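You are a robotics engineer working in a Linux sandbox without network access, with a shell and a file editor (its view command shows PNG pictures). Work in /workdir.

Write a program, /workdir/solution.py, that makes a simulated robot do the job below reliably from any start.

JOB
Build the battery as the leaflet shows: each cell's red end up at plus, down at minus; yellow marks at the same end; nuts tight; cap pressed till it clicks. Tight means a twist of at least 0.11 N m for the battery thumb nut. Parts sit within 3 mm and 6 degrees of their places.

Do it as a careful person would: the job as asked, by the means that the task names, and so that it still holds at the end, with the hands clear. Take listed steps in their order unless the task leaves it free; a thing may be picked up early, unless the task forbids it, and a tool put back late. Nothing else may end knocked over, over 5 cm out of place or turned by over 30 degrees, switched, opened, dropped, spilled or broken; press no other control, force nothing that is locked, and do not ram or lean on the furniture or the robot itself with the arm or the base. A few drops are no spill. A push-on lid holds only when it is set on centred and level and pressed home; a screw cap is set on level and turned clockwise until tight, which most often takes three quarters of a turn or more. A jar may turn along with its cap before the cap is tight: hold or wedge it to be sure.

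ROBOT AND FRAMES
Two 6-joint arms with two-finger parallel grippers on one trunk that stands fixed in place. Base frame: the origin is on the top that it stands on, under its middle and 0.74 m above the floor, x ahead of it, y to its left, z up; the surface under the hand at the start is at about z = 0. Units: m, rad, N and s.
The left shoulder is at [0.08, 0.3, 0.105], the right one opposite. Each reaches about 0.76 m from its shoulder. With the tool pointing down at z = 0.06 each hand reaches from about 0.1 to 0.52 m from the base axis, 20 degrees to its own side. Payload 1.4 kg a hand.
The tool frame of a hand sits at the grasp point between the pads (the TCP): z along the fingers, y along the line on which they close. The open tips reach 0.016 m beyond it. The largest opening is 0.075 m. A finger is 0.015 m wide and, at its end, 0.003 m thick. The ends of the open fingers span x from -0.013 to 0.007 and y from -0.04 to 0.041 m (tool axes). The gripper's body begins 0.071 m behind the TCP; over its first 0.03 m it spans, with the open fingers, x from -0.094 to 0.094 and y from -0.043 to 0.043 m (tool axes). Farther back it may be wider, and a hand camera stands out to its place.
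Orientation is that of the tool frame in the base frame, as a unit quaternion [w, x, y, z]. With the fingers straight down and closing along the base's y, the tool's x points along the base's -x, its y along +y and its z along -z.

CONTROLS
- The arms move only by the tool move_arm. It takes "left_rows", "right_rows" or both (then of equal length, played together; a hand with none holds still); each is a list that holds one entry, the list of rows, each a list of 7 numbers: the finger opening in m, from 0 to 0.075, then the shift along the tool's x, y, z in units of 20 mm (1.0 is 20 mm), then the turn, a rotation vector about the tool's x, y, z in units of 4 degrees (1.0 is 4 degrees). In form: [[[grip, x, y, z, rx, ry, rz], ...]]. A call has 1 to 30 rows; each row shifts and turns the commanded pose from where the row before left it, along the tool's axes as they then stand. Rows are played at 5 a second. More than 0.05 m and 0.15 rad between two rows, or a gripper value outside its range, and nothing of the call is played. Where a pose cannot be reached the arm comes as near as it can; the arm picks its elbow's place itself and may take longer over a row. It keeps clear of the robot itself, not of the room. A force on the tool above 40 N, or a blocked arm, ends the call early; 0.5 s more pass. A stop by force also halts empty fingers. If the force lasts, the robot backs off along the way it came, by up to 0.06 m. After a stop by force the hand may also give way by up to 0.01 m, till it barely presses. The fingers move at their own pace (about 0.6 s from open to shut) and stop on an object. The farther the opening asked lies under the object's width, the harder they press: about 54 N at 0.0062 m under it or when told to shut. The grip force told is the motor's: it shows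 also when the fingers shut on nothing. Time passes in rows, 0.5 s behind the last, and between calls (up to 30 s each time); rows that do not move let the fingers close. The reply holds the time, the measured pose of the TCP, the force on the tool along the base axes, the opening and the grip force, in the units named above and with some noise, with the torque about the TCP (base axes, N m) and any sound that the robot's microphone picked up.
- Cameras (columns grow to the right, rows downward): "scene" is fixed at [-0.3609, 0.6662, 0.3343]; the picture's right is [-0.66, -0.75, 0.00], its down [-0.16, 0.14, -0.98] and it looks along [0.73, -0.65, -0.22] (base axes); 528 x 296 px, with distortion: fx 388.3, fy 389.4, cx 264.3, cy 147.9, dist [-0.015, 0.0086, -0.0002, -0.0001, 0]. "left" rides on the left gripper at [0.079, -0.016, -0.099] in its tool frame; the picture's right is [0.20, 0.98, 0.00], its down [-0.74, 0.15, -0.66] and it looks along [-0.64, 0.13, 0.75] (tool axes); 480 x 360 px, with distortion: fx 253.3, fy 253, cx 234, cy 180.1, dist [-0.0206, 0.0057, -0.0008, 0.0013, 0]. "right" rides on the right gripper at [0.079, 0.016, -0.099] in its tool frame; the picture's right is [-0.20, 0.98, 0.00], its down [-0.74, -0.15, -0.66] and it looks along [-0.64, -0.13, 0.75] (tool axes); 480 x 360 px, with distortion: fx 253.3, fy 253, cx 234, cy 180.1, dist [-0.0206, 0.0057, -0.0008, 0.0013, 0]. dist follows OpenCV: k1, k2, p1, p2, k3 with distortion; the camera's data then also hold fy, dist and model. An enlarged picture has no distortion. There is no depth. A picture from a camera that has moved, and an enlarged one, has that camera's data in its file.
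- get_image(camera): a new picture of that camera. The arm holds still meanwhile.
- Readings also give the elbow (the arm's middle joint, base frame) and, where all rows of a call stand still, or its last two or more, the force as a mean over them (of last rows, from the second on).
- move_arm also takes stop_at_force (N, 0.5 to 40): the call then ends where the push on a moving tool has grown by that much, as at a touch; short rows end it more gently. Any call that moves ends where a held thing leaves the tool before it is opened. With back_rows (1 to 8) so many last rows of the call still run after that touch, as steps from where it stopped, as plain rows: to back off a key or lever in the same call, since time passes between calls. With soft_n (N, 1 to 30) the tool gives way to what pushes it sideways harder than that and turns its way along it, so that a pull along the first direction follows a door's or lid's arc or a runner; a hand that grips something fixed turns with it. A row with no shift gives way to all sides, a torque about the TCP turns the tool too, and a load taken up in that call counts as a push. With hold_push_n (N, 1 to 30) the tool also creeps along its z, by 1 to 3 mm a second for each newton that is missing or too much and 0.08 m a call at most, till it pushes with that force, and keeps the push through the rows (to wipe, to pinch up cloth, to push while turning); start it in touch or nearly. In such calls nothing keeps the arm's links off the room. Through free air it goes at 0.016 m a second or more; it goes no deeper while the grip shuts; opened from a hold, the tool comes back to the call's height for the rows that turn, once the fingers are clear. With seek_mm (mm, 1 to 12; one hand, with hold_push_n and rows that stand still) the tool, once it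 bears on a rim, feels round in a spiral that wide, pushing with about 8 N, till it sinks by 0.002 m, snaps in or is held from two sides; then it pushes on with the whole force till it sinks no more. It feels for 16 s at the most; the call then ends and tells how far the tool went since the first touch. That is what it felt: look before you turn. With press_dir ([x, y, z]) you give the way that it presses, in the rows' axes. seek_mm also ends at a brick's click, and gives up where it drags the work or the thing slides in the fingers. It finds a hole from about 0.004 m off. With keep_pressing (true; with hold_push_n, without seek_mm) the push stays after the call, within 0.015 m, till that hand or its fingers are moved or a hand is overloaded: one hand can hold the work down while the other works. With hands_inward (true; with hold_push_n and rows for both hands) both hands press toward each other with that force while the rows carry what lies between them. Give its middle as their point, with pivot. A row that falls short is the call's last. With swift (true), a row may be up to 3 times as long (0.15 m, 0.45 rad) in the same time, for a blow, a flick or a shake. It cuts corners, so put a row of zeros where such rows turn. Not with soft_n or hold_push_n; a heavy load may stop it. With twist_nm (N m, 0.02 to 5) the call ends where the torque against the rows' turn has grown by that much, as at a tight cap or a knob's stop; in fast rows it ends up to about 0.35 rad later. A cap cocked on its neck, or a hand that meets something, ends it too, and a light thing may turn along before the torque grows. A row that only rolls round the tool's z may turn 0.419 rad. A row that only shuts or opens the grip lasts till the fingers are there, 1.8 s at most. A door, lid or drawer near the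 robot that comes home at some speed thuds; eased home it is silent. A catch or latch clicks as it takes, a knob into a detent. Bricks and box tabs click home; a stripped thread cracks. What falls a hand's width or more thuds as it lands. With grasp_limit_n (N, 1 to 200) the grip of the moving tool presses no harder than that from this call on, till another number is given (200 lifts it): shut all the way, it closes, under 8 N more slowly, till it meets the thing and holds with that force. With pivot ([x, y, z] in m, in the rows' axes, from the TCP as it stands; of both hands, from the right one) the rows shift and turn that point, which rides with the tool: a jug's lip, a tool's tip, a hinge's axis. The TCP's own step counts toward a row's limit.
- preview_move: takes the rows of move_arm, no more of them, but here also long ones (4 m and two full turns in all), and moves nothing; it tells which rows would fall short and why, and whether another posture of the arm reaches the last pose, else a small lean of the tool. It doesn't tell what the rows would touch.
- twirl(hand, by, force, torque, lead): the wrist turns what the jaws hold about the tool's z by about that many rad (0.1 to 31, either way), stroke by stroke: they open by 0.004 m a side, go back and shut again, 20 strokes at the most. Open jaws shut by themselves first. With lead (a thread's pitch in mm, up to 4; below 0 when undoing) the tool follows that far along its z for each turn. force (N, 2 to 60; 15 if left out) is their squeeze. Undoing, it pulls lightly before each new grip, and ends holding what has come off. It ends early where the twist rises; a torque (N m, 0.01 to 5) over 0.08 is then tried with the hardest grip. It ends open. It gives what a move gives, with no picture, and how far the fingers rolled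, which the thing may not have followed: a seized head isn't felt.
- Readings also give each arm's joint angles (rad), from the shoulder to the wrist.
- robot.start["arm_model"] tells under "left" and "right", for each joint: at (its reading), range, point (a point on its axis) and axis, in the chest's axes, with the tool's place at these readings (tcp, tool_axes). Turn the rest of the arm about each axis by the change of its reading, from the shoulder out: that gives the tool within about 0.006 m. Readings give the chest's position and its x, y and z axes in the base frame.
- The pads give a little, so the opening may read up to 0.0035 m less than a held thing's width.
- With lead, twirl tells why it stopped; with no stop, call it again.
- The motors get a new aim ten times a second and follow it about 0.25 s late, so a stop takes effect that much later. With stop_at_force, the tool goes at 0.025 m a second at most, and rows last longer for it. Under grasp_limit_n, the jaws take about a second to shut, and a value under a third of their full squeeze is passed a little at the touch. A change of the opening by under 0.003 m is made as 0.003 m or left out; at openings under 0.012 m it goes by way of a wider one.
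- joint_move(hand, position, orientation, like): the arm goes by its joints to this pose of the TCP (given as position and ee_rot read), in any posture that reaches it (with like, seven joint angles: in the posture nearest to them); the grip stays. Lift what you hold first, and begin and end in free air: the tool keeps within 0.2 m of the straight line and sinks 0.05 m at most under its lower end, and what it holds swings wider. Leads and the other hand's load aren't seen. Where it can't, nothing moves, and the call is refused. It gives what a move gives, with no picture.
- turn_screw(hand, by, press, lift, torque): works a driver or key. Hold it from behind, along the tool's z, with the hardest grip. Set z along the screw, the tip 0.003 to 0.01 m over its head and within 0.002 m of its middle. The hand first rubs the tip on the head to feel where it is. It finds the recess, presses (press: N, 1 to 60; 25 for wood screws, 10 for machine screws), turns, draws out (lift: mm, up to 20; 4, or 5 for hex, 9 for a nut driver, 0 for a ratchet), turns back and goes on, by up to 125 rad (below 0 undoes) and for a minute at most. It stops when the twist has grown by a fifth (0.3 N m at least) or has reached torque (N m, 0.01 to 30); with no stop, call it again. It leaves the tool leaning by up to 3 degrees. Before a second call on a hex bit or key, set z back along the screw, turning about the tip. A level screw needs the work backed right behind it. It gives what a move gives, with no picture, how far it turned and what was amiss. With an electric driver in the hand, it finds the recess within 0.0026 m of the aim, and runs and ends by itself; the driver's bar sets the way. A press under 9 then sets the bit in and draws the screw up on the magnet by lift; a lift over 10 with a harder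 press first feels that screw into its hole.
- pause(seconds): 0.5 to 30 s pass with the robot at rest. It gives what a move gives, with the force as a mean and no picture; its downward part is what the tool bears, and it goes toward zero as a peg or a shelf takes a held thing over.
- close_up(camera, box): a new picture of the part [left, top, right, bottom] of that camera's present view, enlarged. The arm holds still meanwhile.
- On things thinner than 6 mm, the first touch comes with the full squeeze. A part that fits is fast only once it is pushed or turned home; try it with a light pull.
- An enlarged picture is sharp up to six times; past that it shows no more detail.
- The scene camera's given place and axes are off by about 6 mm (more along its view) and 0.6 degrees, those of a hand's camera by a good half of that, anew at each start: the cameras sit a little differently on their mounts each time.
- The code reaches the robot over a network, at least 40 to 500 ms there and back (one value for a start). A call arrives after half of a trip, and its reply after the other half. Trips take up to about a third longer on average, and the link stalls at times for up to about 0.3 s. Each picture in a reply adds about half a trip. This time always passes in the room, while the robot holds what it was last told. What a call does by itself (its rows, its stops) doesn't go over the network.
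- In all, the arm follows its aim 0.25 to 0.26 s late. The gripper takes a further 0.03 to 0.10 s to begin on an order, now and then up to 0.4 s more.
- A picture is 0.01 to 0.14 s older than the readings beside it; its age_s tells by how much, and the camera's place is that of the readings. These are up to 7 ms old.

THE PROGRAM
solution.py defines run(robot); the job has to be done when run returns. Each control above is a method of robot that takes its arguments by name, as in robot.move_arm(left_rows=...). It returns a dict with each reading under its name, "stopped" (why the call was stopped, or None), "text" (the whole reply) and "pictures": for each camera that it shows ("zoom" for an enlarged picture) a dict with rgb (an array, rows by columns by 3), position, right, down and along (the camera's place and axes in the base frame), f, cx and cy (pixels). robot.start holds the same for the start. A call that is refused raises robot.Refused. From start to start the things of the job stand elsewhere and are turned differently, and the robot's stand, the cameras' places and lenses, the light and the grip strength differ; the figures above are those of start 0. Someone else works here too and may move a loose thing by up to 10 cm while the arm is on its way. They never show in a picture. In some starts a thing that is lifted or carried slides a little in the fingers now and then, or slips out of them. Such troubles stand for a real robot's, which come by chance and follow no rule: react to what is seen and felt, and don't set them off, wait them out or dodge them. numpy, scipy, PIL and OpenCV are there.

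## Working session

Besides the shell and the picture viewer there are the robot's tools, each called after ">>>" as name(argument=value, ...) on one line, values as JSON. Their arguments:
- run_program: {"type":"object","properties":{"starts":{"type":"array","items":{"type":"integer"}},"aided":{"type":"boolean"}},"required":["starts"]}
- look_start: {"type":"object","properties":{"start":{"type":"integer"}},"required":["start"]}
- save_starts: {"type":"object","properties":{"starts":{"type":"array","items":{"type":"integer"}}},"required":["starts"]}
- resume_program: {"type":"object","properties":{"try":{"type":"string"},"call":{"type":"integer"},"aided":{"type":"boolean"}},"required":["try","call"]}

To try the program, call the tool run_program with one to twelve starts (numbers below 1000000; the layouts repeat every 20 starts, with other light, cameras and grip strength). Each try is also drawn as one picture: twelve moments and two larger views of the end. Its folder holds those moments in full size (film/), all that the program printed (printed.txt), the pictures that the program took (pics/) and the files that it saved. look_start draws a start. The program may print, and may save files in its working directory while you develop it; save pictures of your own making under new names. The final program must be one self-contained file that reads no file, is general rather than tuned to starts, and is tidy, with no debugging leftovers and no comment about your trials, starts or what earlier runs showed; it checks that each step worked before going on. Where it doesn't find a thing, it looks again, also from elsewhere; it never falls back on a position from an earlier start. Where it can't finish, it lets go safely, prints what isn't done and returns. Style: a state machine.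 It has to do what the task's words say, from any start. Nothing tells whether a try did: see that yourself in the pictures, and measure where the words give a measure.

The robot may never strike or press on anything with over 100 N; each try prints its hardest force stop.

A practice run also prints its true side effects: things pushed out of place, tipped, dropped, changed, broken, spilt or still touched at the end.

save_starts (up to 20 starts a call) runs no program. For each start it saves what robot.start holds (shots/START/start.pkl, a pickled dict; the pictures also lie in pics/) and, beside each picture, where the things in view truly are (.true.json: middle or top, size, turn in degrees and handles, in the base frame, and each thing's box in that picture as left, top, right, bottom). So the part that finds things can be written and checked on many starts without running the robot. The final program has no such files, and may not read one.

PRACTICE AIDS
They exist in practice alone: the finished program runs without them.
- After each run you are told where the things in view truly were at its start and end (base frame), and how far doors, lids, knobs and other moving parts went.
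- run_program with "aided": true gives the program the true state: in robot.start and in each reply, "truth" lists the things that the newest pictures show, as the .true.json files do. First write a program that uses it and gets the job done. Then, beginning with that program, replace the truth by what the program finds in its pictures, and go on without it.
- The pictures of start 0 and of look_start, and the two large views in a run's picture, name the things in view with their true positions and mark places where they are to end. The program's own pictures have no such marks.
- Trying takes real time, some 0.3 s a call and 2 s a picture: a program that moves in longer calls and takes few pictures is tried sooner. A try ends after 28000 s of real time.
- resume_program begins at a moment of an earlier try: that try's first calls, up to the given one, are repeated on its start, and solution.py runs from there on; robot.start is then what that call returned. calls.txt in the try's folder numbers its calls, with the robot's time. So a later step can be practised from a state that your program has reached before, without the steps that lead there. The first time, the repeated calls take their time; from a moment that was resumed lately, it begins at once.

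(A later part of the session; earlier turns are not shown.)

```bash
cd /workdir; cat src/s5_room.py
```

```text
# ---------------------------------------------------------------------------------------------
# The room: what stands where, and how to move without touching it

HORIZON = 0.08
CLUTTER_TOP = 0.105
JOINT_WEIGHTS = np.array([1.5, 1.5, 1.2, 0.7, 0.7, 0.5])
JOINT_MARGIN = 2.5 * DEG
MAST = np.array([(0, 0, 0.02, 0.044), (0, 0, 0.07, 0.034),
                 *[(0.02 - z / 4, 0, z, 0.024) for z in np.arange(0.11, 0.5, 0.03)]])
DOWN = frame(turn=(0, math.pi, 0))


class Room:
    def __init__(self, arms):
        self.arms = arms
        self.things = []
        self.screens = []
        self.doubt = 0.05

    def of_kind(self, *kinds):
        return [thing for thing in self.things if thing.kind in kinds]

    def besides(self, *things):
        return [thing for thing in self.things + self.screens if thing not in things]

    def landing(self, eye, ray):
        """Where a ray meets the top of a plate, a tray's floor or the table."""
        for thing in sorted(self.of_kind(COVER, HOLDER, KIT_TRAY, CELL_TRAY), key=lambda thing: -thing.middle[2]):
            level = TRAY_FLOOR if thing.kind in (KIT_TRAY, CELL_TRAY) else thing.middle[2] + thing.kind.middle[2]
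            point = on_level(eye, ray, level)
            if np.all(np.abs(apply(inverse(thing.pose), point)[:2]) < thing.kind.high[:2]):
                return point
        return on_level(eye, ray)

    def clearance(self, centres, radii, skip=(), floor=True):
        """Least distance from the table and the things, for each of several sets of spheres."""
        shape = centres.shape[:2]
        points, radii = centres.reshape(-1, 3), np.broadcast_to(radii, shape).ravel()
        bottoms = points[:, 2] - radii
        gaps = np.minimum(bottoms if floor else np.inf + bottoms, HORIZON)
        low = np.flatnonzero(bottoms < CLUTTER_TOP + 0.03)
        low_points, low_radii = points[low], radii[low]
        for thing in self.besides(*skip):
            if thing in self.screens:
                gaps = np.minimum(gaps, thing.distance(points) - radii - 0.005)
            else:
                reach = length(thing.kind.high - thing.kind.middle) + 0.03
                near = low[((low_points - thing.middle) ** 2).sum(1) < (reach + low_radii) ** 2]
                gaps[near] = np.minimum(gaps[near], thing.distance(points[near]) - radii[near])
        return gaps.reshape(shape).min(1)

    def other(self, arm):
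        return self.arms[arm is self.arms[0]]

    def robot_clearance(self, arm, tools, centres, radii, parked=False):
        """Least distance of an arm from the mast, its own foot and the other arm, as it is or parked."""
        other = self.other(arm)
        tool, its_centres, its_radii = other.spheres(other.home if parked else other.joints)
        fixed = np.vstack([MAST, np.c_[its_centres[0], its_radii],
                           np.c_[apply(tool[0], HAND_BULK[:, :3]), HAND_BULK[:, 3]],
                           *[np.r_[each.foot + (-0.02, 0, 0.045), 0.085] for each in self.arms]])
        hand = apply(tools, HAND_BULK[:, :3])
        moving = np.concatenate([hand, centres[:, 3:]], axis=1)
        gaps = length(moving[:, :, None] - fixed[:, :3]) - fixed[:, 3] - np.r_[HAND_BULK[:, 3], radii[3:]][:, None]
        own = length(hand[:, :, None] - centres[:, None, :3]) - HAND_BULK[:, 3:] - 0.035
        barred = [2 * length(hand - apply(pose, HAND_BULK[:, :3])).max(1) - 0.07 for pose in arm.barred]
        return np.min([gaps.min((1, 2)), own.min((1, 2)), *barred], axis=0)

    def arm_clearance(self, arm, joints, skip=()):
        """Least distances of an arm with its load from the things and from the robot, its lowest point, its place."""
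        tools, centres, radii = arm.spheres(joints)
        spheres = hand_spheres(arm.gap)
        if arm.held:
            load = apply(arm.hold, arm.held.kind.hull)
            spheres = np.r_[spheres, np.c_[load, np.zeros(len(load))]]
        hand = apply(tools, spheres[:, :3])
        gaps = np.c_[np.minimum(self.clearance(hand, spheres[:, 3], [arm.held, *skip]),
                                self.clearance(centres[:, 1:], radii[1:], [arm.held])),
                     self.robot_clearance(arm, tools, centres, radii)]
        return gaps, (hand[..., 2] - spheres[:, 3]).min(1), tools[:, :3, 3]

    def is_roomy(self, gaps):
        return (gaps > (0.015 + self.doubt, 0.02)).all(1)

    def route(self, arm, goal, ceiling):
        """Joint waypoints that keep clear of things and, away from both ends, above the ceiling."""
        ends = np.array([arm.joints, goal])
        end_gaps, end_lows, end_places = self.arm_clearance(arm, ends)

        def is_clear(joints):
            gaps, lows, places = self.arm_clearance(arm, joints)
            away = places[:, None] - end_places
            wanted = np.minimum((end_gaps - 0.002 + 0.25 * length(away)[..., None]).min(1), (0.01 + self.doubt, 0.015))
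            height = np.minimum((end_lows - 0.02 + length(away[..., :2])).min(1), ceiling)
            return (gaps >= wanted).all(1) & (lows >= height)

        def line_is_clear(start, end):
            count = 2 + int(np.abs((end - start) * JOINT_WEIGHTS).max() / 0.03)
            return is_clear(np.linspace(start, end, count)).all()

        if line_is_clear(*ends):
            return list(ends)
        shares = np.clip(RANDOM.uniform(-0.5, 1.5, (400, 1)), 0, 1)
        nodes = ends[0] + shares * (ends[1] - ends[0]) + RANDOM.normal(size=(400, 6)) * RANDOM.uniform(0.05, 0.5, (400, 1))
        nodes = np.clip(nodes, arm.limits[:, 0] + JOINT_MARGIN, arm.limits[:, 1] - JOINT_MARGIN)
        nodes = nodes[(np.abs(nodes[:, 4] - math.pi / 2) < 1.3) & (nodes[:, 2] < 2.6)]
        gaps, lows, _ = self.arm_clearance(arm, nodes)
        nodes = np.r_[ends, nodes[self.is_roomy(gaps) & (lows > ceiling + 0.01)][:90]]
        costs = length((nodes[:, None] - nodes) * JOINT_WEIGHTS) + 0.2
        checked = {}
        for _ in range(400):
            distances, previous = dijkstra(costs, indices=1, return_predecessors=True)
            if np.isinf(distances[0]):
                break
            path = [0]
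            while path[-1] != 1:
                path.append(previous[path[-1]])
            for edge in zip(path, path[1:]):
                if edge not in checked:
                    checked[edge] = line_is_clear(*nodes[list(edge)])
                if not checked[edge]:
                    costs[edge] = costs[edge[::-1]] = np.inf
                    break
            else:
                return list(nodes[path])
        return None

    def travel(self, arm, goal):
        """Takes an arm to joint angles, high over the work if there is such a way."""
        path = self.route(arm, goal, CLUTTER_TOP) or self.route(arm, goal, 0.0)
        if not path:
            raise Setback(f'there is no free way for the {arm.side} arm')
        arm.follow(path)

    def park(self, arm):
        if np.abs(arm.joints - arm.home).max() > 0.05:
            self.travel(arm, arm.home)

    def give_way_to(self, arm):
        self.park(self.other(arm))


# ---------------------------------------------------------------------------------------------
# Looking for things

PARTS = {CELL: 6, HOLDER: 1, COVER: 1, BLOCK: 1, BAR: 2, CAP: 1, NUT: 2}
SURE = {CAP: 0.75, NUT: 0.45}
FLOOR_CELL = 0.004
FLOOR_GRID = np.stack(np.meshgrid(np.arange(-0.3, 1.1, FLOOR_CELL), np.arange(-1, 1, FLOOR_CELL), [0.0],
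                                  indexing='ij'), -1)[:, :, 0]


def match_on_floor(inner_map, outer_map, size, turns, open_behind=False):
    """Pose of the rectangle that best fills with the inner map and is bordered by the outer one."""
    half = int((length(np.array(size)) / 2 + 0.03) / FLOOR_CELL)
    offsets = np.stack(np.meshgrid(*[np.arange(-half, half + 1) * FLOOR_CELL] * 2, indexing='ij'), -1)
    best = -np.inf, None
    for turn in turns:
        local = offsets @ spin(turn)[:2, :2]
        over = (np.abs(local) - np.array(size) / 2).max(-1)
        inner = (over < 0) * np.where(over > -0.025, 1, 0.3)
        outer = (over > 0) & (over < 0.025) & ~(open_behind & (local[..., 0] > size[0] / 4))
        scores = sum(cv2.filter2D(image, -1, (mask / mask.sum()).astype(np.float32), borderType=cv2.BORDER_CONSTANT)
                     for image, mask in ((inner_map, inner), (outer_map, outer))) / 2
        cell = np.unravel_index(scores.argmax(), scores.shape)
        if scores[cell] > best[0]:
            best = scores[cell], frame(FLOOR_GRID[cell], (0, 0, turn))
    return best[1]


class Eyes:
    """Takes pictures with the hand cameras and keeps the room up to date."""

    def __init__(self, link, room):
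        self.link, self.room, self.arms = link, room, link.arms
        self.calibration = Calibration(self.arms)
        self.wide_views = []
        self.green = None
        self.mirages = []

    def shoot(self, arm, points=None):
        """A picture of the whole view, or enlarged round some points."""
        focal, centre, size = arm.lens
        width, middle = size[0], size / 2
        if points is not None:
            local = apply(inverse(arm.pose @ arm.camera), points)
            pixels = np.clip(focal * local[:, :2] / np.maximum(local[:, 2:], 0.02) + centre, 0, size)
            width = np.clip((np.ptp(pixels, axis=0) * size[0] / size).max() + 12, size[0] / 6, size[0])
            middle = (pixels.min(0) + pixels.max(0)) / 2
        box = math.ceil(width / 4) * 4 * size / size[0]
        corner = np.clip(middle - box / 2, 0, size - box).astype(int)
        reply = self.link.call('close_up', camera=arm.side, box=[int(v) for v in (*corner, *(corner + box))])
        view = View(arm, reply['pictures']['zoom'])
        if points is None:
            self.wide_views.append(view)
        return view

    def framed(self, arm, tools, points):
        """Share of the points that lie in the picture and clear of the fingers, for each tool pose."""
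        focal, centre, size = arm.lens
        in_tool = apply(inverse(tools), points)
        local = apply(inverse(arm.camera), in_tool)
        pixels = focal * local[..., :2] / np.maximum(local[..., 2:], 1e-3) + centre
        share = cast(arm.camera[:3, 3], in_tool.reshape(-1, 3), [(frame(), hand_hulls(arm.gap))])[0]
        return (np.all((pixels > 8) & (pixels < size - 8), axis=-1) & (share.reshape(len(tools), -1) > 1)).mean(1)

    def unhidden(self, eye, points, skip):
        bodies = [(thing.pose, thing.kind.bulk) for thing in self.room.besides(*skip)]
        return cast(eye, points, bodies)[0] > 0.97

    def viewpoints(self, arm, points, distances, count=3000):
        """Random postures, high over the work, from which the arm's camera sees the points."""
        focal, centre, size = arm.lens
        tilts = RANDOM.normal(size=(count, 3)) * (0.45, 0.45, 0)
        tools = frame(turn=tilts) @ spin(RANDOM.uniform(0, 2 * math.pi, count)) @ DOWN
        pixels = RANDOM.uniform((0.15, 0.1), (0.85, 0.5), (count, 2)) * size
        rays = unit(np.c_[(pixels - centre) / focal, np.ones(count)]) * RANDOM.uniform(*distances, (count, 1))
        tools[:, :3, 3] = points.mean(0) - (tools[:, :3, :3] @ apply(arm.camera, rays)[..., None])[..., 0]
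        tools = tools[tools[:, 2, 3] > CLUTTER_TOP + TIP_Z + self.room.doubt]
        joints, room, _ = arm.solve(tools)
        keep = (room > 2 * JOINT_MARGIN) & (np.abs(joints[:, 4] - math.pi / 2) < 1.1)
        if keep.any():
            gaps, lows, _ = self.room.arm_clearance(arm, joints[keep])
            keep[keep] = (self.room.is_roomy(gaps) & (lows > CLUTTER_TOP + self.room.doubt)
                          & (self.framed(arm, tools[keep], points) > 0.95))
        return joints[keep], apply(tools[keep], arm.camera[:3, 3])

    def look(self, points, skip=(), arms=None, near=0.3, avoid=(), wider=0.0):
        """An enlarged picture of some points; an arm moves if no camera sees them well.

        Avoid lists places of the camera that the new one should differ from.
        """
        arms = [arm for arm in arms or self.arms if not arm.held]
        middle = points.mean(0)

        def faults(eyes):
            sight = eyes - middle
            repeats = sum(unit(sight) @ unit(eye - middle) > math.cos(20 * DEG) for eye in avoid)
            return 12 * np.maximum(length(sight) - near, 0) + 10 * np.maximum(0.75 - unit(sight)[:, 2], 0) + 4 * repeats

        options = []
        for arm in arms:
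            eye = apply(arm.pose, arm.camera[:3, 3])
            if self.framed(arm, arm.pose[None], points)[0] > 0.95:
                options.append((faults(eye[None])[0], arm, None, eye))
        if not any(option[0] < 0.5 and self.unhidden(option[3], points, skip).mean() > 0.85 for option in options):
            for arm in arms:
                joints, eyes = self.viewpoints(arm, points, (0.16, max(near, length(middle - arm.foot))))
                costs = 0.5 + faults(eyes) + length((joints - arm.joints) * JOINT_WEIGHTS)
                options += [(costs[k], arm, joints[k], eyes[k]) for k in np.argsort(costs)[:25]]
        if not options:
            return None
        _, arm, joints, _ = min(options, key=lambda option: option[0] + 8 * (~self.unhidden(option[3], points, skip)).mean())
        if joints is not None:
            self.room.give_way_to(arm)
            self.room.travel(arm, joints)
        return self.shoot(arm, np.r_[points, around(middle, wider)])

    def floor_map(self, test, height=0.0, favour=1):
        """From above, from -1 to 1: how surely the points at a height show where a test of the picture holds."""
        votes, total = np.zeros((2, *FLOOR_GRID.shape[:2]), np.float32)
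        for view in self.wide_views:
            view.settle()
            match, seen = view.look_up(test(view), FLOOR_GRID + height * EZ)
            weight = seen * (0.3 * view.eye[2] / length(view.eye - FLOOR_GRID) ** 2) ** 2
            votes += weight * np.where(match, favour, -1)
            total += weight * np.where(match, favour, 1)
        return votes / (total + 5e-3)

    def map_fixtures(self):
        """Finds the leaflet, with the wall behind it, and the two trays."""
        green = self.green = self.floor_map(View.shows_table)
        beige = np.minimum(-green, 0.75 + 0.25 * self.floor_map(View.shows_tray))
        low = (self.floor_map(View.shows_table, 0.12) > 0.1) | (FLOOR_GRID[..., 0] < 0.15)
        tall = np.where(low, -1, -self.floor_map(View.shows_table, 0, 3)).astype(np.float32)
        printed = self.floor_map(View.shows_print, 0.06, 2)
        stand = match_on_floor(tall + 0.5 * printed, -0.6 * tall, (LEAFLET_DEPTH, 0.42),
                               np.arange(-60, 61, 2) * DEG, open_behind=True)
        self.room.screens = [Thing(LEAFLET, stand @ frame(-LEAFLET_DEPTH / 2 * EX, -LEAFLET_SLOPE * EY)),
                             Thing(WALL, stand @ frame(LEAFLET_DEPTH / 2 * EX))]
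        self.room.things = self.room.besides(*self.room.screens, *self.room.of_kind(KIT_TRAY, CELL_TRAY))
        for screen in self.room.screens:
            beige[screen.distance(FLOOR_GRID) < 0] = -1
        for kind in (KIT_TRAY, CELL_TRAY):
            tray = Thing(kind, match_on_floor(beige, green, 2 * kind.high[:2], np.arange(0, 180, 3) * DEG))
            beige[tray.distance(FLOOR_GRID) < 0.01] = -1
            self.room.things.append(tray)

    def recognise(self, view, kind, skip=()):
        """Things of a kind in a picture, leaving out the known ones and the leaflet's drawings."""
        known = self.room.besides(*skip)
        found = detect(view, kind, known, self.room.landing, self.room.doubt)
        solid = [thing for thing in known if thing.kind is not (CELL_TRAY if kind is CELL else KIT_TRAY)]
        return [thing for thing in found if not any(thing.overlaps(other) for other in solid)]

    def calibrate(self, arm, cradle, count):
        """Shows the cradle to an arm's camera from postures that differ as much as they can."""
        self.room.give_way_to(arm)
        visited, used = [arm.joints], 0
        for _ in range(2 * count):
            outline = apply(cradle.pose, CRADLE.corners)
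            joints, eyes = self.viewpoints(arm, outline, (0.2, max(0.35, length(cradle.middle - arm.foot))))
            if not len(joints):
                break
            novelty = length(joints[:, None] - np.array(visited)).min(1) - 0.25 * length(joints - arm.joints)
            best = next((k for k in np.argsort(-novelty) if unit(eyes[k] - cradle.middle)[2] > 0.45
                         and self.unhidden(eyes[k], outline, [cradle]).mean() > 0.8), 0)
            visited.append(joints[best])
            self.room.travel(arm, joints[best])
            view = self.shoot(arm, around(cradle.middle, 0.075 + 0.03 / (1 + used)))
            used += self.learn(view, cradle)
            self.shoot(arm)
            if used == count:
                return
        if used < count / 2:
            raise Setback(f'the {arm.side} camera has seen too little of the cradle')

    def learn(self, view, cradle):
        for sighted in detect(view, CRADLE, [], on_level, 0.05)[:1]:
            fit = Fit([sighted], [view], [], frame(sighted.middle), spread(15, 5), (1.5, 1, 0.6))
            if fit.support > 0.6 and self.calibration.update(view, fit):
                cradle.pose = self.calibration.cradle_pose(self.calibration.state)
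                return True
        return False

    def search_spots(self, focus):
        """Places on the table within reach, those nearest to the points of the focus first."""
        spots = FLOOR_GRID[::10, ::10].reshape(-1, 3) + 0.012 * EZ
        reach = np.min([length(spots - arm.foot) for arm in self.arms], axis=0)
        spots = spots[(reach > 0.08) & (reach < 0.7) & (spots[:, 0] > -0.1) & (length(spots) > 0.07)]
        for thing in self.room.besides(*self.room.of_kind(KIT_TRAY, CELL_TRAY)):
            spots = spots[thing.distance(spots) > 0]
        return spots[np.argsort(length(spots[:, None] - np.array(focus)).min(1))]

    def sweep(self, focus, size=0.035):
        """Pictures that cover the table bit by bit, starting at the focus, for things up to a size."""
        spots = self.search_spots(focus)
        while len(spots):
            view = self.look(around(spots[0], size), near=0.36, wider=3 * size)
            covered = np.arange(len(spots)) == 0
            if view:
                yield view
                seen = self.unhidden(view.eye, spots, []) & (length(spots - view.eye) < 0.5)
                for offset in around(np.zeros(3), 0.63 * size):
                    seen &= view.look_up(view.free, spots + offset)[1]
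                covered |= seen
            spots = spots[~covered]

    def refit_trays(self):
        for tray in self.room.of_kind(KIT_TRAY, CELL_TRAY):
            outline = apply(tray.pose, tray.kind.bulk[0].rim)
            views = sorted(self.wide_views, key=lambda view: -view.look_up(view.free, outline)[1].mean()
                           / length(view.eye - tray.middle))[:5]
            fit = Fit([tray], views, self.room.besides(tray), tray.pose, spread((15, 15, 0.2), (0.1, 0.1, 6)),
                      (12, 8, 5, 3, 2))
            if fit.support > 0.4:
                fit.accept()

    def lacking(self):
        return [kind for kind, count in PARTS.items() if len(self.room.of_kind(kind)) < count]

    def note_parts(self, view):
        """Adds the missing parts that a picture shows, once an enlarged one bears them out."""
        for kind in self.lacking():
            for sighted in self.recognise(view, kind):
                if kind not in self.lacking() or sum(sighted.overlaps(other) for other in self.mirages) > 1:
                    continue
                close = self.shoot(view.arm, around(sighted.middle, kind.radius + 0.01))
                found = self.recognise(close, kind)
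                if found and found[0].merit > SURE.get(kind, 0.55):
                    self.room.things.append(found[0])

    def search(self, focus, kinds, pictures=70):
        """Looks over the table, from the focus outward, till no part of the kinds is missing."""
        for number, view in enumerate(self.sweep(focus)):
            self.note_parts(view)
            if number == pictures or not set(kinds) & set(self.lacking()):
                return

    def refit(self, view, things, pivot, tight, loose):
        """Corrects the pose of a rigid group, with more leeway if that suits far better; gives the fit's support."""
        others = self.room.besides(*things)
        fit = Fit(things, [view], others, pivot, tight, (3, 2, 1.2, 0.8, 0.6))
        if fit.support < 0.75:
            wide = Fit(things, [view], others, pivot, loose, (8, 5, 3, 2, 1, 0.6))
            if wide.support > max(fit.support + 0.12, 0.65):
                fit = wide
        if fit.support < 0.4 or fit.count < 20:
            return 0.0
        fit.accept()
        return fit.support

    def forget(self, thing):
        self.room.things.remove(thing)
        self.mirages.append(thing)

    def track(self, arm, thing):
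        """Brings a loose thing's pose up to date from where the camera is; forgets it if it has gone."""
        view = self.shoot(arm, around(thing.middle, thing.kind.radius + 0.01))
        float_height = apply(thing.pose, thing.kind.hull)[:, 2].min() - self.room.landing(thing.middle, -EZ)[2]
        if abs(float_height) < 3 * MM:
            thing.pose = shifted(thing.pose, -float_height * EZ)
        support = self.refit(view, [thing], frame(thing.middle), spread((2.5, 2.5, 0.35), (0.7, 0.7, 4)),
                             spread((6, 6, 2), 10))
        if support > 0.7 or support > 0.5 and view.colour_score(thing.kind, thing.pose[None])[0] > 0.45:
            return
        self.forget(thing)
        self.note_parts(self.shoot(arm))
        raise Setback(f'the {thing.kind.name} is no longer where it was')

    def measure_hold(self, arm):
        """Measures how a thing sits between the fingers: as it was gripped, unless it has plainly slid."""
        thing = arm.held
        view = self.shoot(arm, around(thing.middle, thing.kind.radius + 0.005))
        others, pads = self.room.besides(thing), view.tool @ frame((TIP_Z - 6 * MM) * EZ)
        loose = spread((3, 1.5, 4), (1.5, 12, 1.5))
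        thing.pose = view.tool @ arm.first_hold
        fit = Fit([thing], [view], others, pads, spread((0.6, 1.5, 0.45), 0.8), (3, 2, 1.2, 0.8, 0.6))
        has_slid = length(fit.step[[0, 2]]) > 2 * MM
        if has_slid or fit.support < 0.75:
            slides = RANDOM.normal(size=(1500, 2, 3)) * spread((5, 0, 6), (0, 20, 0)).reshape(2, 3)
            poses = pads @ frame(slides[:, 0], slides[:, 1]) @ inverse(pads) @ thing.pose
            likely = poses[view.colour_score(thing.kind, poses, 1 * MM).argmax()]
            wide = max((Fit([Thing(thing.kind, pose)], [view], others, pads, loose, (6, 4, 3, 2, 1, 0.6))
                        for pose in (thing.pose, fit.pose, likely)), key=lambda fit: fit.support)
            if wide.support > max(fit.support + (-0.05 if has_slid else 0.12), 0.55):
                fit, arm.first_hold = wide, inverse(view.tool) @ wide.pose
        if fit.support > 0.3:
            arm.hold = inverse(view.tool) @ fit.pose
        arm.note_reading()
        return fit

    def gauge_hold(self, arm, drop):
        """Moves a held thing along the line of sight to where a touch has shown it to be, lower by a drop."""
        sight = arm.held.middle - apply(arm.pose, arm.camera[:3, 3])
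        arm.hold = arm.first_hold = inverse(arm.pose) @ shifted(arm.held.pose, -sight * drop / sight[2])
        arm.note_reading()

    def track_build(self, view, build):
        """Brings the pose of the cradle, with all that is on it, up to date; gives whether it was made out."""
        cradle = build[0]
        level = frame(cradle.pose[:3, 3] * (1, 1, 0), heading(cradle.pose) * EZ) @ inverse(cradle.pose)
        for thing in build:
            thing.pose = level @ thing.pose
        height, tilt = (0.15, 0.1) if view.arm.held and view.arm.held.kind in (HOLDER, COVER) else (0.8, 0.4)
        return self.refit(view, build, frame(cradle.middle), spread((2, 2, height), (tilt, tilt, 2)),
                          spread((8, 8, height), (tilt, tilt, 8))) > 0.5

    def find_build(self, build):
        """Searches for the cradle, with all that is on it, round where it was."""
        cradle = build[0]
        places = [(thing.kind, inverse(cradle.pose) @ thing.pose) for thing in build]
        whole = Kind('battery', [solid.placed(pose) for kind, pose in places for solid in kind.solids], [], by_top=True)
        whole.anchors = [(colour, apply(pose, spot), area) for kind, pose in places
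                         for colour, spot, area in kind.anchors if kind is not NUT and pose[2, 2] > 0]
        for _, view in zip(range(12), self.sweep([cradle.middle], 0.09)):
            for found in detect(view, whole, self.room.besides(*build), on_level, self.room.doubt):
                motion = found.pose @ inverse(cradle.pose)
                for thing in build:
                    thing.pose = motion @ thing.pose
                return
        raise Setback('the cradle was not found again')
```

```bash
cd /workdir; cat src/s6_plan.py; cat src/s3_vision.py
```

```text
# ---------------------------------------------------------------------------------------------
# Planning how to hold a thing, and where to set it down for a new hold

STEEPEST = 62 * DEG
BACK_OFF = 0.03
LIFT = 0.028
REGRASP_COST = 10


class Grips:
    """The ways to hold a kind of thing: tool poses in its frame, with their widths and costs.

    Each spot gives a height on the thing's z, the axis that the fingers close along, the side
    that the hand comes from, the width held and a cost.
    """

    def __init__(self, kind, *spots):
        rows = []
        for height, closing, side, width, cost in spots:
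            hand = hand_spheres((width + 3) * MM)
            for angle in np.arange(-90, 91, 15) * DEG:
                z = -side * spin(angle, closing)[:3, 2]
                for y in (closing, -closing):
                    for bite, extra in ((4.5 * MM, 0), (2 * MM, 1.5)):
                        pose = frame_of_axes(np.cross(y, z), y, z, height * MM * EZ - (TIP_Z - bite) * z)
                        if np.all(Thing(kind, frame()).distance(apply(pose, hand[:, :3])) > hand[:, 3]):
                            rows.append((pose, width * MM, cost + extra))
        self.poses, self.widths, self.costs = (np.array(column) for column in zip(*rows))
        self.spins = spin(np.arange(0, 360, 360 / (kind.symmetry or 24)) * DEG)


GRIPS = {kind: Grips(kind, *spots) for kind, spots in {
    CRADLE: [(28, EY, 1, 58, 0)],
    CELL: [(63.5, EY, 1, 21, 0), (6.5, EY, -1, 21, 0)],
    HOLDER: [(9, EY, 1, 58, 0)],
    COVER: [(8, EY, 1, 58, 0)],
    BAR: [(9.5, EY, 1, 11, 0), (9.5, EX, 1, 26, 1)],
    BLOCK: [(19, EX, 1, 8, 0), (19, EY, 1, 16, 1), (8, EX, 1, 16, 0.5), (8, EY, 1, 42, 1)],
    NUT: [(9, EY, 1, 17.4, 0)],
    CAP: [(9, EX, 1, 14, 0), (9, EY, 1, 22, 0.5)]}.items()}


def backed_off(tool, distance=BACK_OFF):
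    return tool @ frame(-distance * EZ)


class Place:
    """Where a hand takes a thing or lets go of it.

    The thing gets there by the offsets, the last one first.  The hand may lean by up to the
    given angle there, and opens by one of the margins on each side.
    """

    def __init__(self, pose, cost=0.0, offsets=(LIFT * EZ,), steepest=STEEPEST, margins=(6 * MM, 3.5 * MM)):
        self.pose, self.cost, self.offsets, self.steepest, self.margins = pose, cost, offsets, steepest, margins


class Stance:
    """An arm's tool pose and opening at a place."""

    def __init__(self, place, arm, tool, width, margin):
        self.place, self.arm, self.tool, self.width = place, arm, tool, width
        self.opening = min(width + 2 * margin, FULL_GAP)


class Planner:
    """Searches the graph of places and holds for the way that takes a thing to its goal."""

    def __init__(self, room, eyes):
        self.room, self.eyes, self.arms = room, eyes, room.arms
        self.recent = []

    def relays(self, thing, target, count):
        """Free places, well within the table, where the thing could be set down."""
        near, wide = (cv2.blur(self.eyes.green, (size, size)) for size in (11, 35))
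        reach = np.array([length(FLOOR_GRID - arm.foot) for arm in self.arms])
        good = (near > 0.3) & (wide > 0) & (reach.min(0) > 0.17) & (reach.min(0) < 0.42) & (FLOOR_GRID[..., 0] > 0.1)
        spots, odds = FLOOR_GRID[good], np.where(reach.max(0) < 0.45, 4.0, 1.0)[good]
        places = []
        for number, rest in enumerate(thing.kind.rests if len(spots) else []):
            chosen = spots[RANDOM.choice(len(spots), 4 * count, p=odds / odds.sum())]
            poses = frame(chosen) @ spin(RANDOM.uniform(0, 2 * math.pi, len(chosen))) @ rest
            gaps = self.room.clearance(apply(poses, thing.kind.hull), 0.0, [thing], floor=False)
            costs = REGRASP_COST + (number > 0) + 150 * np.maximum(0.03 - gaps, 0) + 5 * length(chosen - target)
            places += [Place(poses[k], costs[k]) for k in np.flatnonzero(gaps > 0.015)[:count]]
        return places

    def rate(self, arm, thing, place, tools, width, least):
        """The best of some tool poses at a place, and what its nearness to limits and things costs."""
        ways = [tools, backed_off(tools, BACK_OFF if place.steepest == STEEPEST else 0.01)]
        ways += [shifted(tools, offset) for offset in place.offsets]
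        joints, room, _ = arm.solve(np.concatenate(ways))
        poses, centres, radii = arm.spheres(joints)
        links = self.room.clearance(centres[:, 1:], radii[1:], [thing])
        body = self.room.robot_clearance(arm, poses, centres, radii, parked=True)
        room, links, body = (values.reshape(len(ways), -1).min(0) for values in (room, links, body))
        best = np.inf, None
        for number, margin in enumerate(place.margins):
            hand = hand_spheres(min(width + 2 * margin, FULL_GAP))
            points = apply(poses, hand[:, :3])
            slack = 0.03 * np.maximum(length(hand[:, :3] - TIP_Z * EZ) - 0.02, 0)
            gaps = self.room.clearance(points, hand[:, 3] + slack, [thing]).reshape(len(ways), -1).min(0)
            costs = number + 0.7 * np.maximum(3 - gaps / MM, 0) + 0.15 * np.maximum(12 - room / DEG, 0)
            costs += 0.3 * length((joints[:len(tools)] - arm.home) * JOINT_WEIGHTS)
            costs += 0.5 * np.maximum(10 - body / MM, 0)
            costs[(gaps < least) | (room < JOINT_MARGIN) | (links < 5 * MM) | (body < -0.03)] = np.inf
            if costs.min() < best[0]:
                best = costs.min(), Stance(place, arm, tools[costs.argmin()], width, margin)
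        return best

    def search(self, thing, places, holder, regrasp=False):
        """Stances along the cheapest way from the first place, or from the hand that holds it, to the last."""
        grips = GRIPS[thing.kind]
        holds = [(arm, k) for arm in self.arms for k in range(len(grips.poses))]
        poses, widths, prices = grips.poses, grips.widths, grips.costs
        if holder:
            holds.append((holder, len(poses)))
            poses, widths = np.r_[poses, [inverse(holder.hold)]], np.r_[widths, holder.width]
            prices = np.r_[prices, 0]
        nodes = {hold: len(places) + k for k, hold in enumerate(holds)}
        costs = np.full((len(places) + len(holds),) * 2, np.inf)
        turned = (grips.spins[:, None] @ poses).reshape(-1, 4, 4)
        candidates = {}
        for number, place in enumerate(places):
            rise = place.pose[2, :3] @ turned[:, :3, :3]
            level = np.abs(rise[:, 1]) < max(0.14, np.abs(rise[:, 1]).min() + 0.01, 1.2 * abs(np.sin(2 * lean(place.pose))) / 2)
            usable = np.flatnonzero(level & (-rise[:, 2] > math.cos(place.steepest)))
            if not len(usable):
                continue
            tools, grip = place.pose @ turned[usable], usable % len(poses)
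            price = prices[grip] + 2 * (1 + rise[usable, 2]) + 3 * np.abs(rise[usable, 1]) + place.cost / 2 + 0.5
            for arm in self.arms:
                near = arm.nominal_joints(inverse(arm.error(arm.home)) @ tools)[1] > -JOINT_MARGIN
                for k in np.unique(grip[near]):
                    if (arm, k) in nodes:
                        edge, own = (number, nodes[arm, k]), near & (grip == k)
                        costs[edge] = costs[edge[::-1]] = price[own].min()
                        candidates[edge] = arm, thing, place, tools[own], widths[k], (1.2 if k < len(grips.poses) else -1.5) * MM
        if regrasp:
            costs[-1, len(places) - 1] = costs[len(places) - 1, -1] = np.inf
        start, stances = len(costs) - 1 if holder else 0, {}
        for _ in range(600):
            distances, previous = dijkstra(costs, indices=len(places) - 1, return_predecessors=True)
            if np.isinf(distances[start]):
                break
            path = [start]
            while path[-1] != len(places) - 1:
                path.append(previous[path[-1]])
            edges = [(min(pair), max(pair)) for pair in zip(path, path[1:])]
            if all(edge in stances for edge in edges):
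                return [stances[edge] for edge in edges]
            for edge in set(edges) - set(stances):
                extra, stances[edge] = self.rate(*candidates[edge])
                costs[edge] = costs[edge[::-1]] = costs[edge] + extra
        return None

    def plan(self, thing, goal, regrasp=False):
        """Stances that take a thing to its goal, from where it lies or from the hand that holds it."""
        holder = next((arm for arm in self.arms if arm.held is thing), None)
        first = [] if holder else [Place(thing.pose)]
        way = self.search(thing, first + [goal], holder, regrasp)
        if not way and self.recent:
            way = self.search(thing, first + self.recent + [goal], holder, regrasp)
        for count in (30, 100):
            way = way or self.search(thing, first + self.relays(thing, goal.pose[:3, 3], count) + [goal],
                                     holder, regrasp)
        if not way:
            raise Setback(f'no way was found to bring the {thing.kind.name} to its place')
        self.recent = [stance.place for stance in way[1::2][:None if holder else -1]]
        return way

    def stance_to_turn(self, thing):
        """The best stance with the fingers straight down on a round thing."""
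        grips = GRIPS[thing.kind]
        straight = np.argmin(grips.costs + grips.poses[:, 2, 2])
        tools, width = thing.pose @ grips.spins @ grips.poses[straight], grips.widths[straight]
        place = Place(thing.pose, 0, (0.02 * EZ,), 0, (3 * MM,))
        _, stance = min((self.rate(arm, thing, place, tools, width, -1 * MM) for arm in self.arms),
                        key=lambda rated: rated[0])
        if not stance:
            raise Setback(f'the {thing.kind.name} is out of reach')
        return stance

    def put_aside(self, arm):
        """A stance at which a hand can set down what it holds."""
        for place in sorted(self.relays(arm.held, arm.pose[:3, 3], 30), key=lambda place: place.cost):
            way = self.search(arm.held, [place], arm)
            if way:
                return way[0]
        raise Setback(f'no place was found to set down the {arm.held.kind.name}')


# ---------------------------------------------------------------------------------------------
# Pictures: colours, what hides what, and fitting shapes to edges

def camera_pose(picture):
    return frame_of_axes(picture['right'], picture['down'], picture['along'], picture['position'])


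def colour_features(rgb):
    """Two measures of hue that shade leaves alone, and the brightness."""
    logs = np.log(np.asarray(rgb, np.float32) + 8)
    return np.stack([logs[..., 0] - logs[..., 1], logs[..., 1] - logs[..., 2], logs.mean(-1)], -1)


PALETTE = colour_features(list(COLOURS.values()))
TABLE, BEIGE = COLOUR_INDEX['table'], COLOUR_INDEX['beige']


def likeness(features, colour):
    """How well colour features suit colours of the palette, from 0 to 1."""
    model = PALETTE[colour]
    strength, hue = length(model[..., :2]), unit(model[..., :2] + 1e-4)
    off = features - model
    along = (off[..., :2] * hue).sum(-1) / (0.08 + 0.33 * strength)
    across = (off[..., 0] * hue[..., 1] - off[..., 1] * hue[..., 0]) / (0.07 + 0.09 * strength)
    bright = off[..., 2] / (0.5 + 0.3 * strength)
    return np.exp(-(along ** 2 + across ** 2 + bright ** 2) / 2)


def cast(eye, points, bodies):
    """Follows rays from the eye through points.

    Bodies are (pose, solids) pairs.  Gives for each ray the share of the way to its point at
    which it first hits, the colour there, and the number of the body and of its solid.
    """
    rays = points - eye
    first = np.full(len(rays), np.inf)
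    colour, owner = np.full(len(rays), TABLE), np.full((len(rays), 2), -1)
    for number, (pose, solids) in enumerate(bodies):
        origin, local = apply(inverse(pose), eye), rays @ pose[:3, :3]
        centres = np.array([solid.centre for solid in solids]) - origin
        misses = (centres ** 2).sum(1) - (unit(local) @ centres.T) ** 2
        for index, solid in enumerate(solids):
            near = np.flatnonzero(misses[:, index] < solid.reach ** 2)
            if len(near):
                slopes = local[near] @ solid.normals.T + 1e-12
                shares = (solid.offsets - solid.normals @ origin) / slopes
                enter = np.where(slopes < 0, shares, -np.inf).max(1)
                leave = np.where(slopes > 0, shares, np.inf).min(1)
                hit = (0 < enter) & (enter < leave) & (enter < first[near])
                near = near[hit]
                first[near], colour[near], owner[near] = enter[hit], solid.colour, (number, index)
    return first, colour, owner


class View:
    """A hand camera's picture, with the state of its arm."""

    def __init__(self, arm, picture):
        self.arm, self.joints, self.slack = arm, arm.joints, arm.slack
        self.read_pose = camera_pose(picture) @ inverse(arm.mount)
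        self.hand = hand_hulls(arm.gap)
        self.focal, self.centre = picture['f'], np.array([picture['cx'], picture['cy']])
        self.size = np.array(picture['rgb'].shape[1::-1])
        self.rgb = cv2.GaussianBlur(picture['rgb'].astype(np.float32), (0, 0), 0.7)
        self.features = colour_features(self.rgb)
        self.features -= self.colour_cast()
        self.maps = {}
        self.settle()
        self.free = self.mask([(self.tool, self.hand)])

    def colour_cast(self):
        """The camera's error of colour and brightness, judged by the table's green."""
        sample, tint = self.features[::4, ::4].reshape(-1, 3), self.arm.tint
        for _ in range(3):
            table = sample[likeness(sample - tint, TABLE) > 0.3]
            if len(table) < 0.15 * len(sample):
                return self.arm.tint
            tint = np.median(table, axis=0) - PALETTE[TABLE]
        self.arm.tint = (self.arm.tint + tint) / 2
        return tint

    def settle(self):
        """Takes the camera's pose from the arm's calibration as it now stands."""
        self.tool = self.arm.error(self.joints, self.slack) @ self.read_pose
        self.pose = self.tool @ self.arm.camera
        self.eye = self.pose[:3, 3]

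    def project(self, points):
        """Pixels and depths of points."""
        local = (points - self.eye) @ self.pose[:3, :3]
        depth = np.maximum(local[..., 2], 1e-3)
        return self.focal * local[..., :2] / depth[..., None] + self.centre, depth

    def ray(self, pixel):
        return self.pose[:3, :3] @ np.r_[(pixel - self.centre) / self.focal, 1]

    def within(self, pixels, margin=0):
        return np.all((pixels >= margin) & (pixels <= self.size - 1 - margin), axis=-1)

    def mask(self, bodies):
        """Picture that is 0 where the bodies show and 1 elsewhere."""
        columns, rows = np.meshgrid(*(np.arange(1.5, size, 4) for size in self.size))
        local = np.c_[(np.c_[columns.ravel(), rows.ravel()] - self.centre) / self.focal, np.ones(rows.size)]
        clear = cast(self.eye, apply(self.pose, local), bodies)[2][:, 0] < 0
        clear = cv2.erode(clear.reshape(rows.shape).astype(np.uint8), None)
        return cv2.resize(clear, tuple(self.size), interpolation=cv2.INTER_NEAREST)

    def look_up(self, image, points):
        """An image's values where points show, and which of the points are in free view."""
        pixels = self.project(points)[0]
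        column, row = np.moveaxis(np.clip(pixels + 0.5, 0, self.size - 1).astype(int), -1, 0)
        return image[row, column], self.within(pixels) & (self.free[row, column] > 0)

    def colour_map(self, colour, grown=0):
        """Where a colour shows rather than the table or a tray, with its patches grown by some pixels."""
        if (colour, grown) not in self.maps:
            if grown:
                image = cv2.dilate(self.colour_map(colour), None, iterations=grown)
            else:
                image = likeness(self.features, colour)
                if colour not in (TABLE, BEIGE, COLOUR_INDEX['mirror'], COLOUR_INDEX['rod']):
                    image *= np.minimum(image / (self.colour_map(TABLE) + self.colour_map(BEIGE) + 1e-3), 1)
            self.maps[colour, grown] = image
        return self.maps[colour, grown]

    def shows_table(self):
        return self.colour_map(TABLE) > 0.3

    def shows_tray(self):
        return self.colour_map(BEIGE) > 0.4

    def shows_print(self):
        """Where fine dark detail lies on a pale ground."""
        bright = np.ascontiguousarray(self.features[..., 2])
        detail = cv2.morphologyEx(bright, cv2.MORPH_BLACKHAT, np.ones((5, 5))) > 0.12
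        pale = (length(self.features[..., :2]) < 0.2) & (bright > 4.75)
        detail, pale = (cv2.blur(image.astype(np.float32), (31, 31)) for image in (detail, pale))
        return (detail > 0.04) & (pale > 0.45)

    def blobs(self, colour):
        """Middles and areas of the patches of a colour, in pixels."""
        patches = ((self.colour_map(colour) > 0.25) & (self.free > 0)).astype(np.uint8)
        _, _, stats, middles = cv2.connectedComponentsWithStats(patches)
        return [(middle, area) for middle, area in zip(middles[1:], stats[1:, 4]) if area >= 8]

    def bodies(self, things):
        return [(thing.pose, thing.kind.solids) for thing in things] + [(self.tool, self.hand)]

    def colour_score(self, kind, poses, leeway=0.3 * MM):
        """How well the colours in the picture suit a thing at each of several poses."""
        grown = min(int(leeway * self.focal / self.project(poses[0, :3, 3])[1] + 0.5), 10)
        total, weights = np.zeros(len(poses)), np.zeros(len(poses))
        for colour, points, normals, weight in kind.patches:
            places = apply(poses, points)
            facing = np.maximum((normals @ np.swapaxes(poses[:, :3, :3], 1, 2) * unit(self.eye - places)).sum(2), 0)
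            values, seen = self.look_up(self.colour_map(colour, grown), places)
            weight = weight * (facing.mean(1) + 1e-9) ** -0.7
            total += weight * (facing * np.where(seen, np.minimum(2.5 * values, 1), 0.35)).mean(1)
            weights += weight * facing.mean(1)
        return total / weights

    def edges(self, things, others):
        """Where the things' edges should show: points, ways across them, colours inside and outside."""
        rows = []
        for number, thing in enumerate(things):
            eye = apply(inverse(thing.pose), self.eye)
            for index, solid in enumerate(thing.kind.solids):
                if solid.edges:
                    points, across = solid.contour(eye)
                    rows.append(np.c_[apply(thing.pose, points), across @ thing.pose[:3, :3].T,
                                      np.tile((number, index, 0.35 * MM + 0.6 * solid.fillet), (len(points), 1))])
        rows = np.vstack(rows)
        rows = rows[self.within(self.project(rows[:, :3])[0], 4)]
        points, across, owner, offset = rows[:, :3], rows[:, 3:6], rows[:, 6:8], rows[:, 8:]
        share, colour, hit = cast(self.eye, np.r_[points - offset * across, points + offset * across],
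                                  self.bodies(things + others))
        count = len(points)
        inner, outer = colour[:count], colour[count:]
        overhung = (hit[count:, 0] != owner[:, 0]) & (share[count:] < 0.98)
        keep = np.all(hit[:count] == owner, axis=1) & (inner != outer) & ~overhung
        return points[keep], across[keep], inner[keep], outer[keep]

    def find_edges(self, pixels, normals, inner, outer, windows):
        """Distance along each normal to the edge that suits best, and how good that edge is."""
        reach = int(windows.max()) + 4
        stations = np.arange(-reach, reach + 1)
        grid = (pixels[:, None] + normals[:, None] * stations[:, None]).astype(np.float32)
        rgb, features = (cv2.remap(image, grid, None, cv2.INTER_LINEAR, borderMode=cv2.BORDER_REPLICATE)
                         for image in (self.rgb, self.features))
        slope = length(rgb[:, 2:] - rgb[:, :-2])
        before, here, after = slope[:, 1:-3], slope[:, 2:-2], slope[:, 3:-1]
        inside, outside = features[:, 1:-5], features[:, 5:-1]
        contrast = np.minimum(length((inside - outside) * (1, 1, 0.7)) / 0.35, 1)
        own, other = (likeness(inside, colour[:, None]) ** 0.3 for colour in (inner, outer))
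        beyond_own, beyond_other = (likeness(outside, colour[:, None]) ** 0.3 for colour in (inner, outer))
        quality = contrast * np.clip(0.5 + own - other + beyond_other - beyond_own, 0.05, 1) * np.minimum(0.2 + own, 1)
        quality *= (here >= before) & (here > after) & (here > 4)
        offsets = stations[3:-3] + (before - after) / (2 * np.minimum(before - 2 * here + after, -1e-3))
        best = np.argmax(quality * np.exp(-(stations[3:-3] / windows[:, None]) ** 2), axis=1)
        picked = np.arange(len(best)), best
        return np.clip(offsets[picked], -reach, reach), quality[picked]


class Fit:
    """Moves a rigid group of things till its edges lie on those in the pictures.

    The group may shift along and turn about the axes of the pivot, by about the given spreads.
    """

    def __init__(self, things, views, others, pivot, spreads, windows=(4, 2.5, 1.5, 1, 0.6)):
        self.things, self.pivot = things, pivot
        self.moved = [Thing(thing.kind, thing.pose) for thing in things]
        self.step = np.zeros(7)
        self.support = self.count = 0
        self.covariance = np.diag(spreads ** 2)
        prior = np.diag(np.r_[spreads, 0.1 * MM] ** -2.0)
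        for window in windows:
            rows = np.vstack([self.measure(view, others, window * MM) for view in views])
            self.count = len(rows)
            if self.count < 8:
                self.support = 0
                return
            jacobian, (gaps, quality, noise, width) = rows[:, :7], rows[:, 7:].T
            delta = np.zeros(7)
            for scale in (0.6 * width, 0.3 * width, 0.2 * width):
                residual = gaps - jacobian @ delta
                weights = quality / (1 + (residual / np.maximum(scale, noise)) ** 2) / noise ** 2
                information = (jacobian.T * weights) @ jacobian * min(1, 60 / self.count)
                pull = (jacobian.T * weights) @ gaps * min(1, 60 / self.count)
                delta = np.linalg.solve(information + prior, pull - prior @ self.step)
            self.step += delta
            self.support = np.mean((np.abs(gaps - jacobian @ delta) < 3 * noise) & (quality > 0.25))
            for moved, thing in zip(self.moved, things):
                moved.pose = self.motion @ thing.pose
            self.covariance = np.linalg.inv(information + prior)[:6, :6]

    @property
    def motion(self):
        return nudged(self.pivot, self.step) @ inverse(self.pivot)

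    @property
    def pose(self):
        return self.moved[0].pose

    def measure(self, view, others, window):
        """One row for each edge point: its Jacobian, gap, quality, noise and window, all in metres."""
        points, across, inner, outer = view.edges(self.moved, others)
        if not len(points):
            return np.zeros((0, 11))
        pixels, depth = view.project(points)
        sight = unit(points - view.eye)
        along = view.project(points + 1e-4 * np.cross(sight, across))[0] - pixels
        normals = unit(np.c_[along[:, 1], -along[:, 0]])
        gain = ((view.project(points + 1e-4 * across)[0] - pixels) * normals).sum(1) / 1e-4
        normals *= np.sign(gain)[:, None]
        out = unit(across - sight * (across * sight).sum(1)[:, None])
        pixel = np.abs((across * out).sum(1) / gain)
        windows = np.clip(window / pixel, 2, 40)
        offsets, quality = view.find_edges(pixels, normals, inner, outer, windows)
        out = out @ self.pivot[:3, :3]
        lever = apply(inverse(self.pivot), points) - self.step[:3]
        return np.c_[out, np.cross(lever, out), np.ones(len(out)), offsets * pixel - self.step[6], quality,
                     np.hypot(0.4 * pixel, 0.12 * MM), windows * pixel]

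    def accept(self):
        for thing, moved in zip(self.things, self.moved):
            thing.pose = moved.pose


def on_level(eye, ray, level=0.0):
    return eye + ray * (level - eye[2]) / ray[2]


def guesses(view, kind, landing):
    """Likely poses of things of a kind, from the patches of their telling colours."""
    for colour, anchor, area in kind.anchors:
        for middle, pixels in view.blobs(colour):
            ray = view.ray(middle)
            if ray[2] > -0.25:
                continue
            for rest in kind.rests:
                round_about = kind.symmetry == 0 and abs(rest[2, 2]) > 0.9
                poses = spin(np.arange(0, 360, 360 if round_about else 10) * DEG) @ rest
                anchors = apply(poses, anchor)
                place = landing(view.eye - anchors[0, 2] * EZ, ray) + anchors[0, 2] * EZ
                if not 0.15 < pixels * (view.project(place)[1] / view.focal) ** 2 / area < 3.5:
                    continue
                poses[:, :3, 3] += place - anchors
                shift = math.sqrt(area) / 6 + 1 * MM
                scores = view.colour_score(kind, poses, min(shift, 2 * MM))
                if scores.max() > 0.35:
                    yield climb(view, kind, poses[np.argsort(-scores)[:4]], shift)


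def climb(view, kind, poses, shift):
    """Improves resting poses by trying others round them; gives the best score and its pose."""
    steps = np.random.default_rng(1).normal(size=(40, 3)) * (np.arange(40) > 0)[:, None]
    for scale in (1, 0.6, 0.3):
        moves = frame(steps * (shift, shift, 0) * scale, steps * (0, 0, 5 * DEG) * scale)
        pivots = frame(apply(poses, kind.middle))[:, None]
        poses = (pivots @ moves @ inverse(pivots) @ poses[:, None]).reshape(-1, 4, 4)
        scores = view.colour_score(kind, poses, scale ** 2 * 1.5 * MM)
        poses = poses[np.argsort(-scores)[:2]]
    return scores.max(), poses[0]


def detect(view, kind, others, landing, doubt):
    """Things of a kind in a picture, the surest first."""
    found = []
    for score, pose in sorted(guesses(view, kind, landing), key=lambda guess: -guess[0]):
        if score < 0.5:
            break
        thing = Thing(kind, pose)
        spreads = spread((6, 6, 0.5), (0.7, 0.7, 8)) + doubt * np.array([0, 0, 0.15, 0.7, 0.7, 0])
        fit = Fit([thing], [view], others, frame(thing.middle), spreads)
        fit.accept()
        colours = view.colour_score(kind, thing.pose[None])[0]
        if fit.support > 0.55 and colours > 0.55 and fit.count > 25:
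            found.append((fit.support * colours * (1 if lean(pose) < 0.5 else 0.9), thing))
    things = []
    for merit, thing in sorted(found, key=lambda pair: -pair[0]):
        thing.merit = merit
        if not any(thing.overlaps(other) for other in things):
            things.append(thing)
    return things
```

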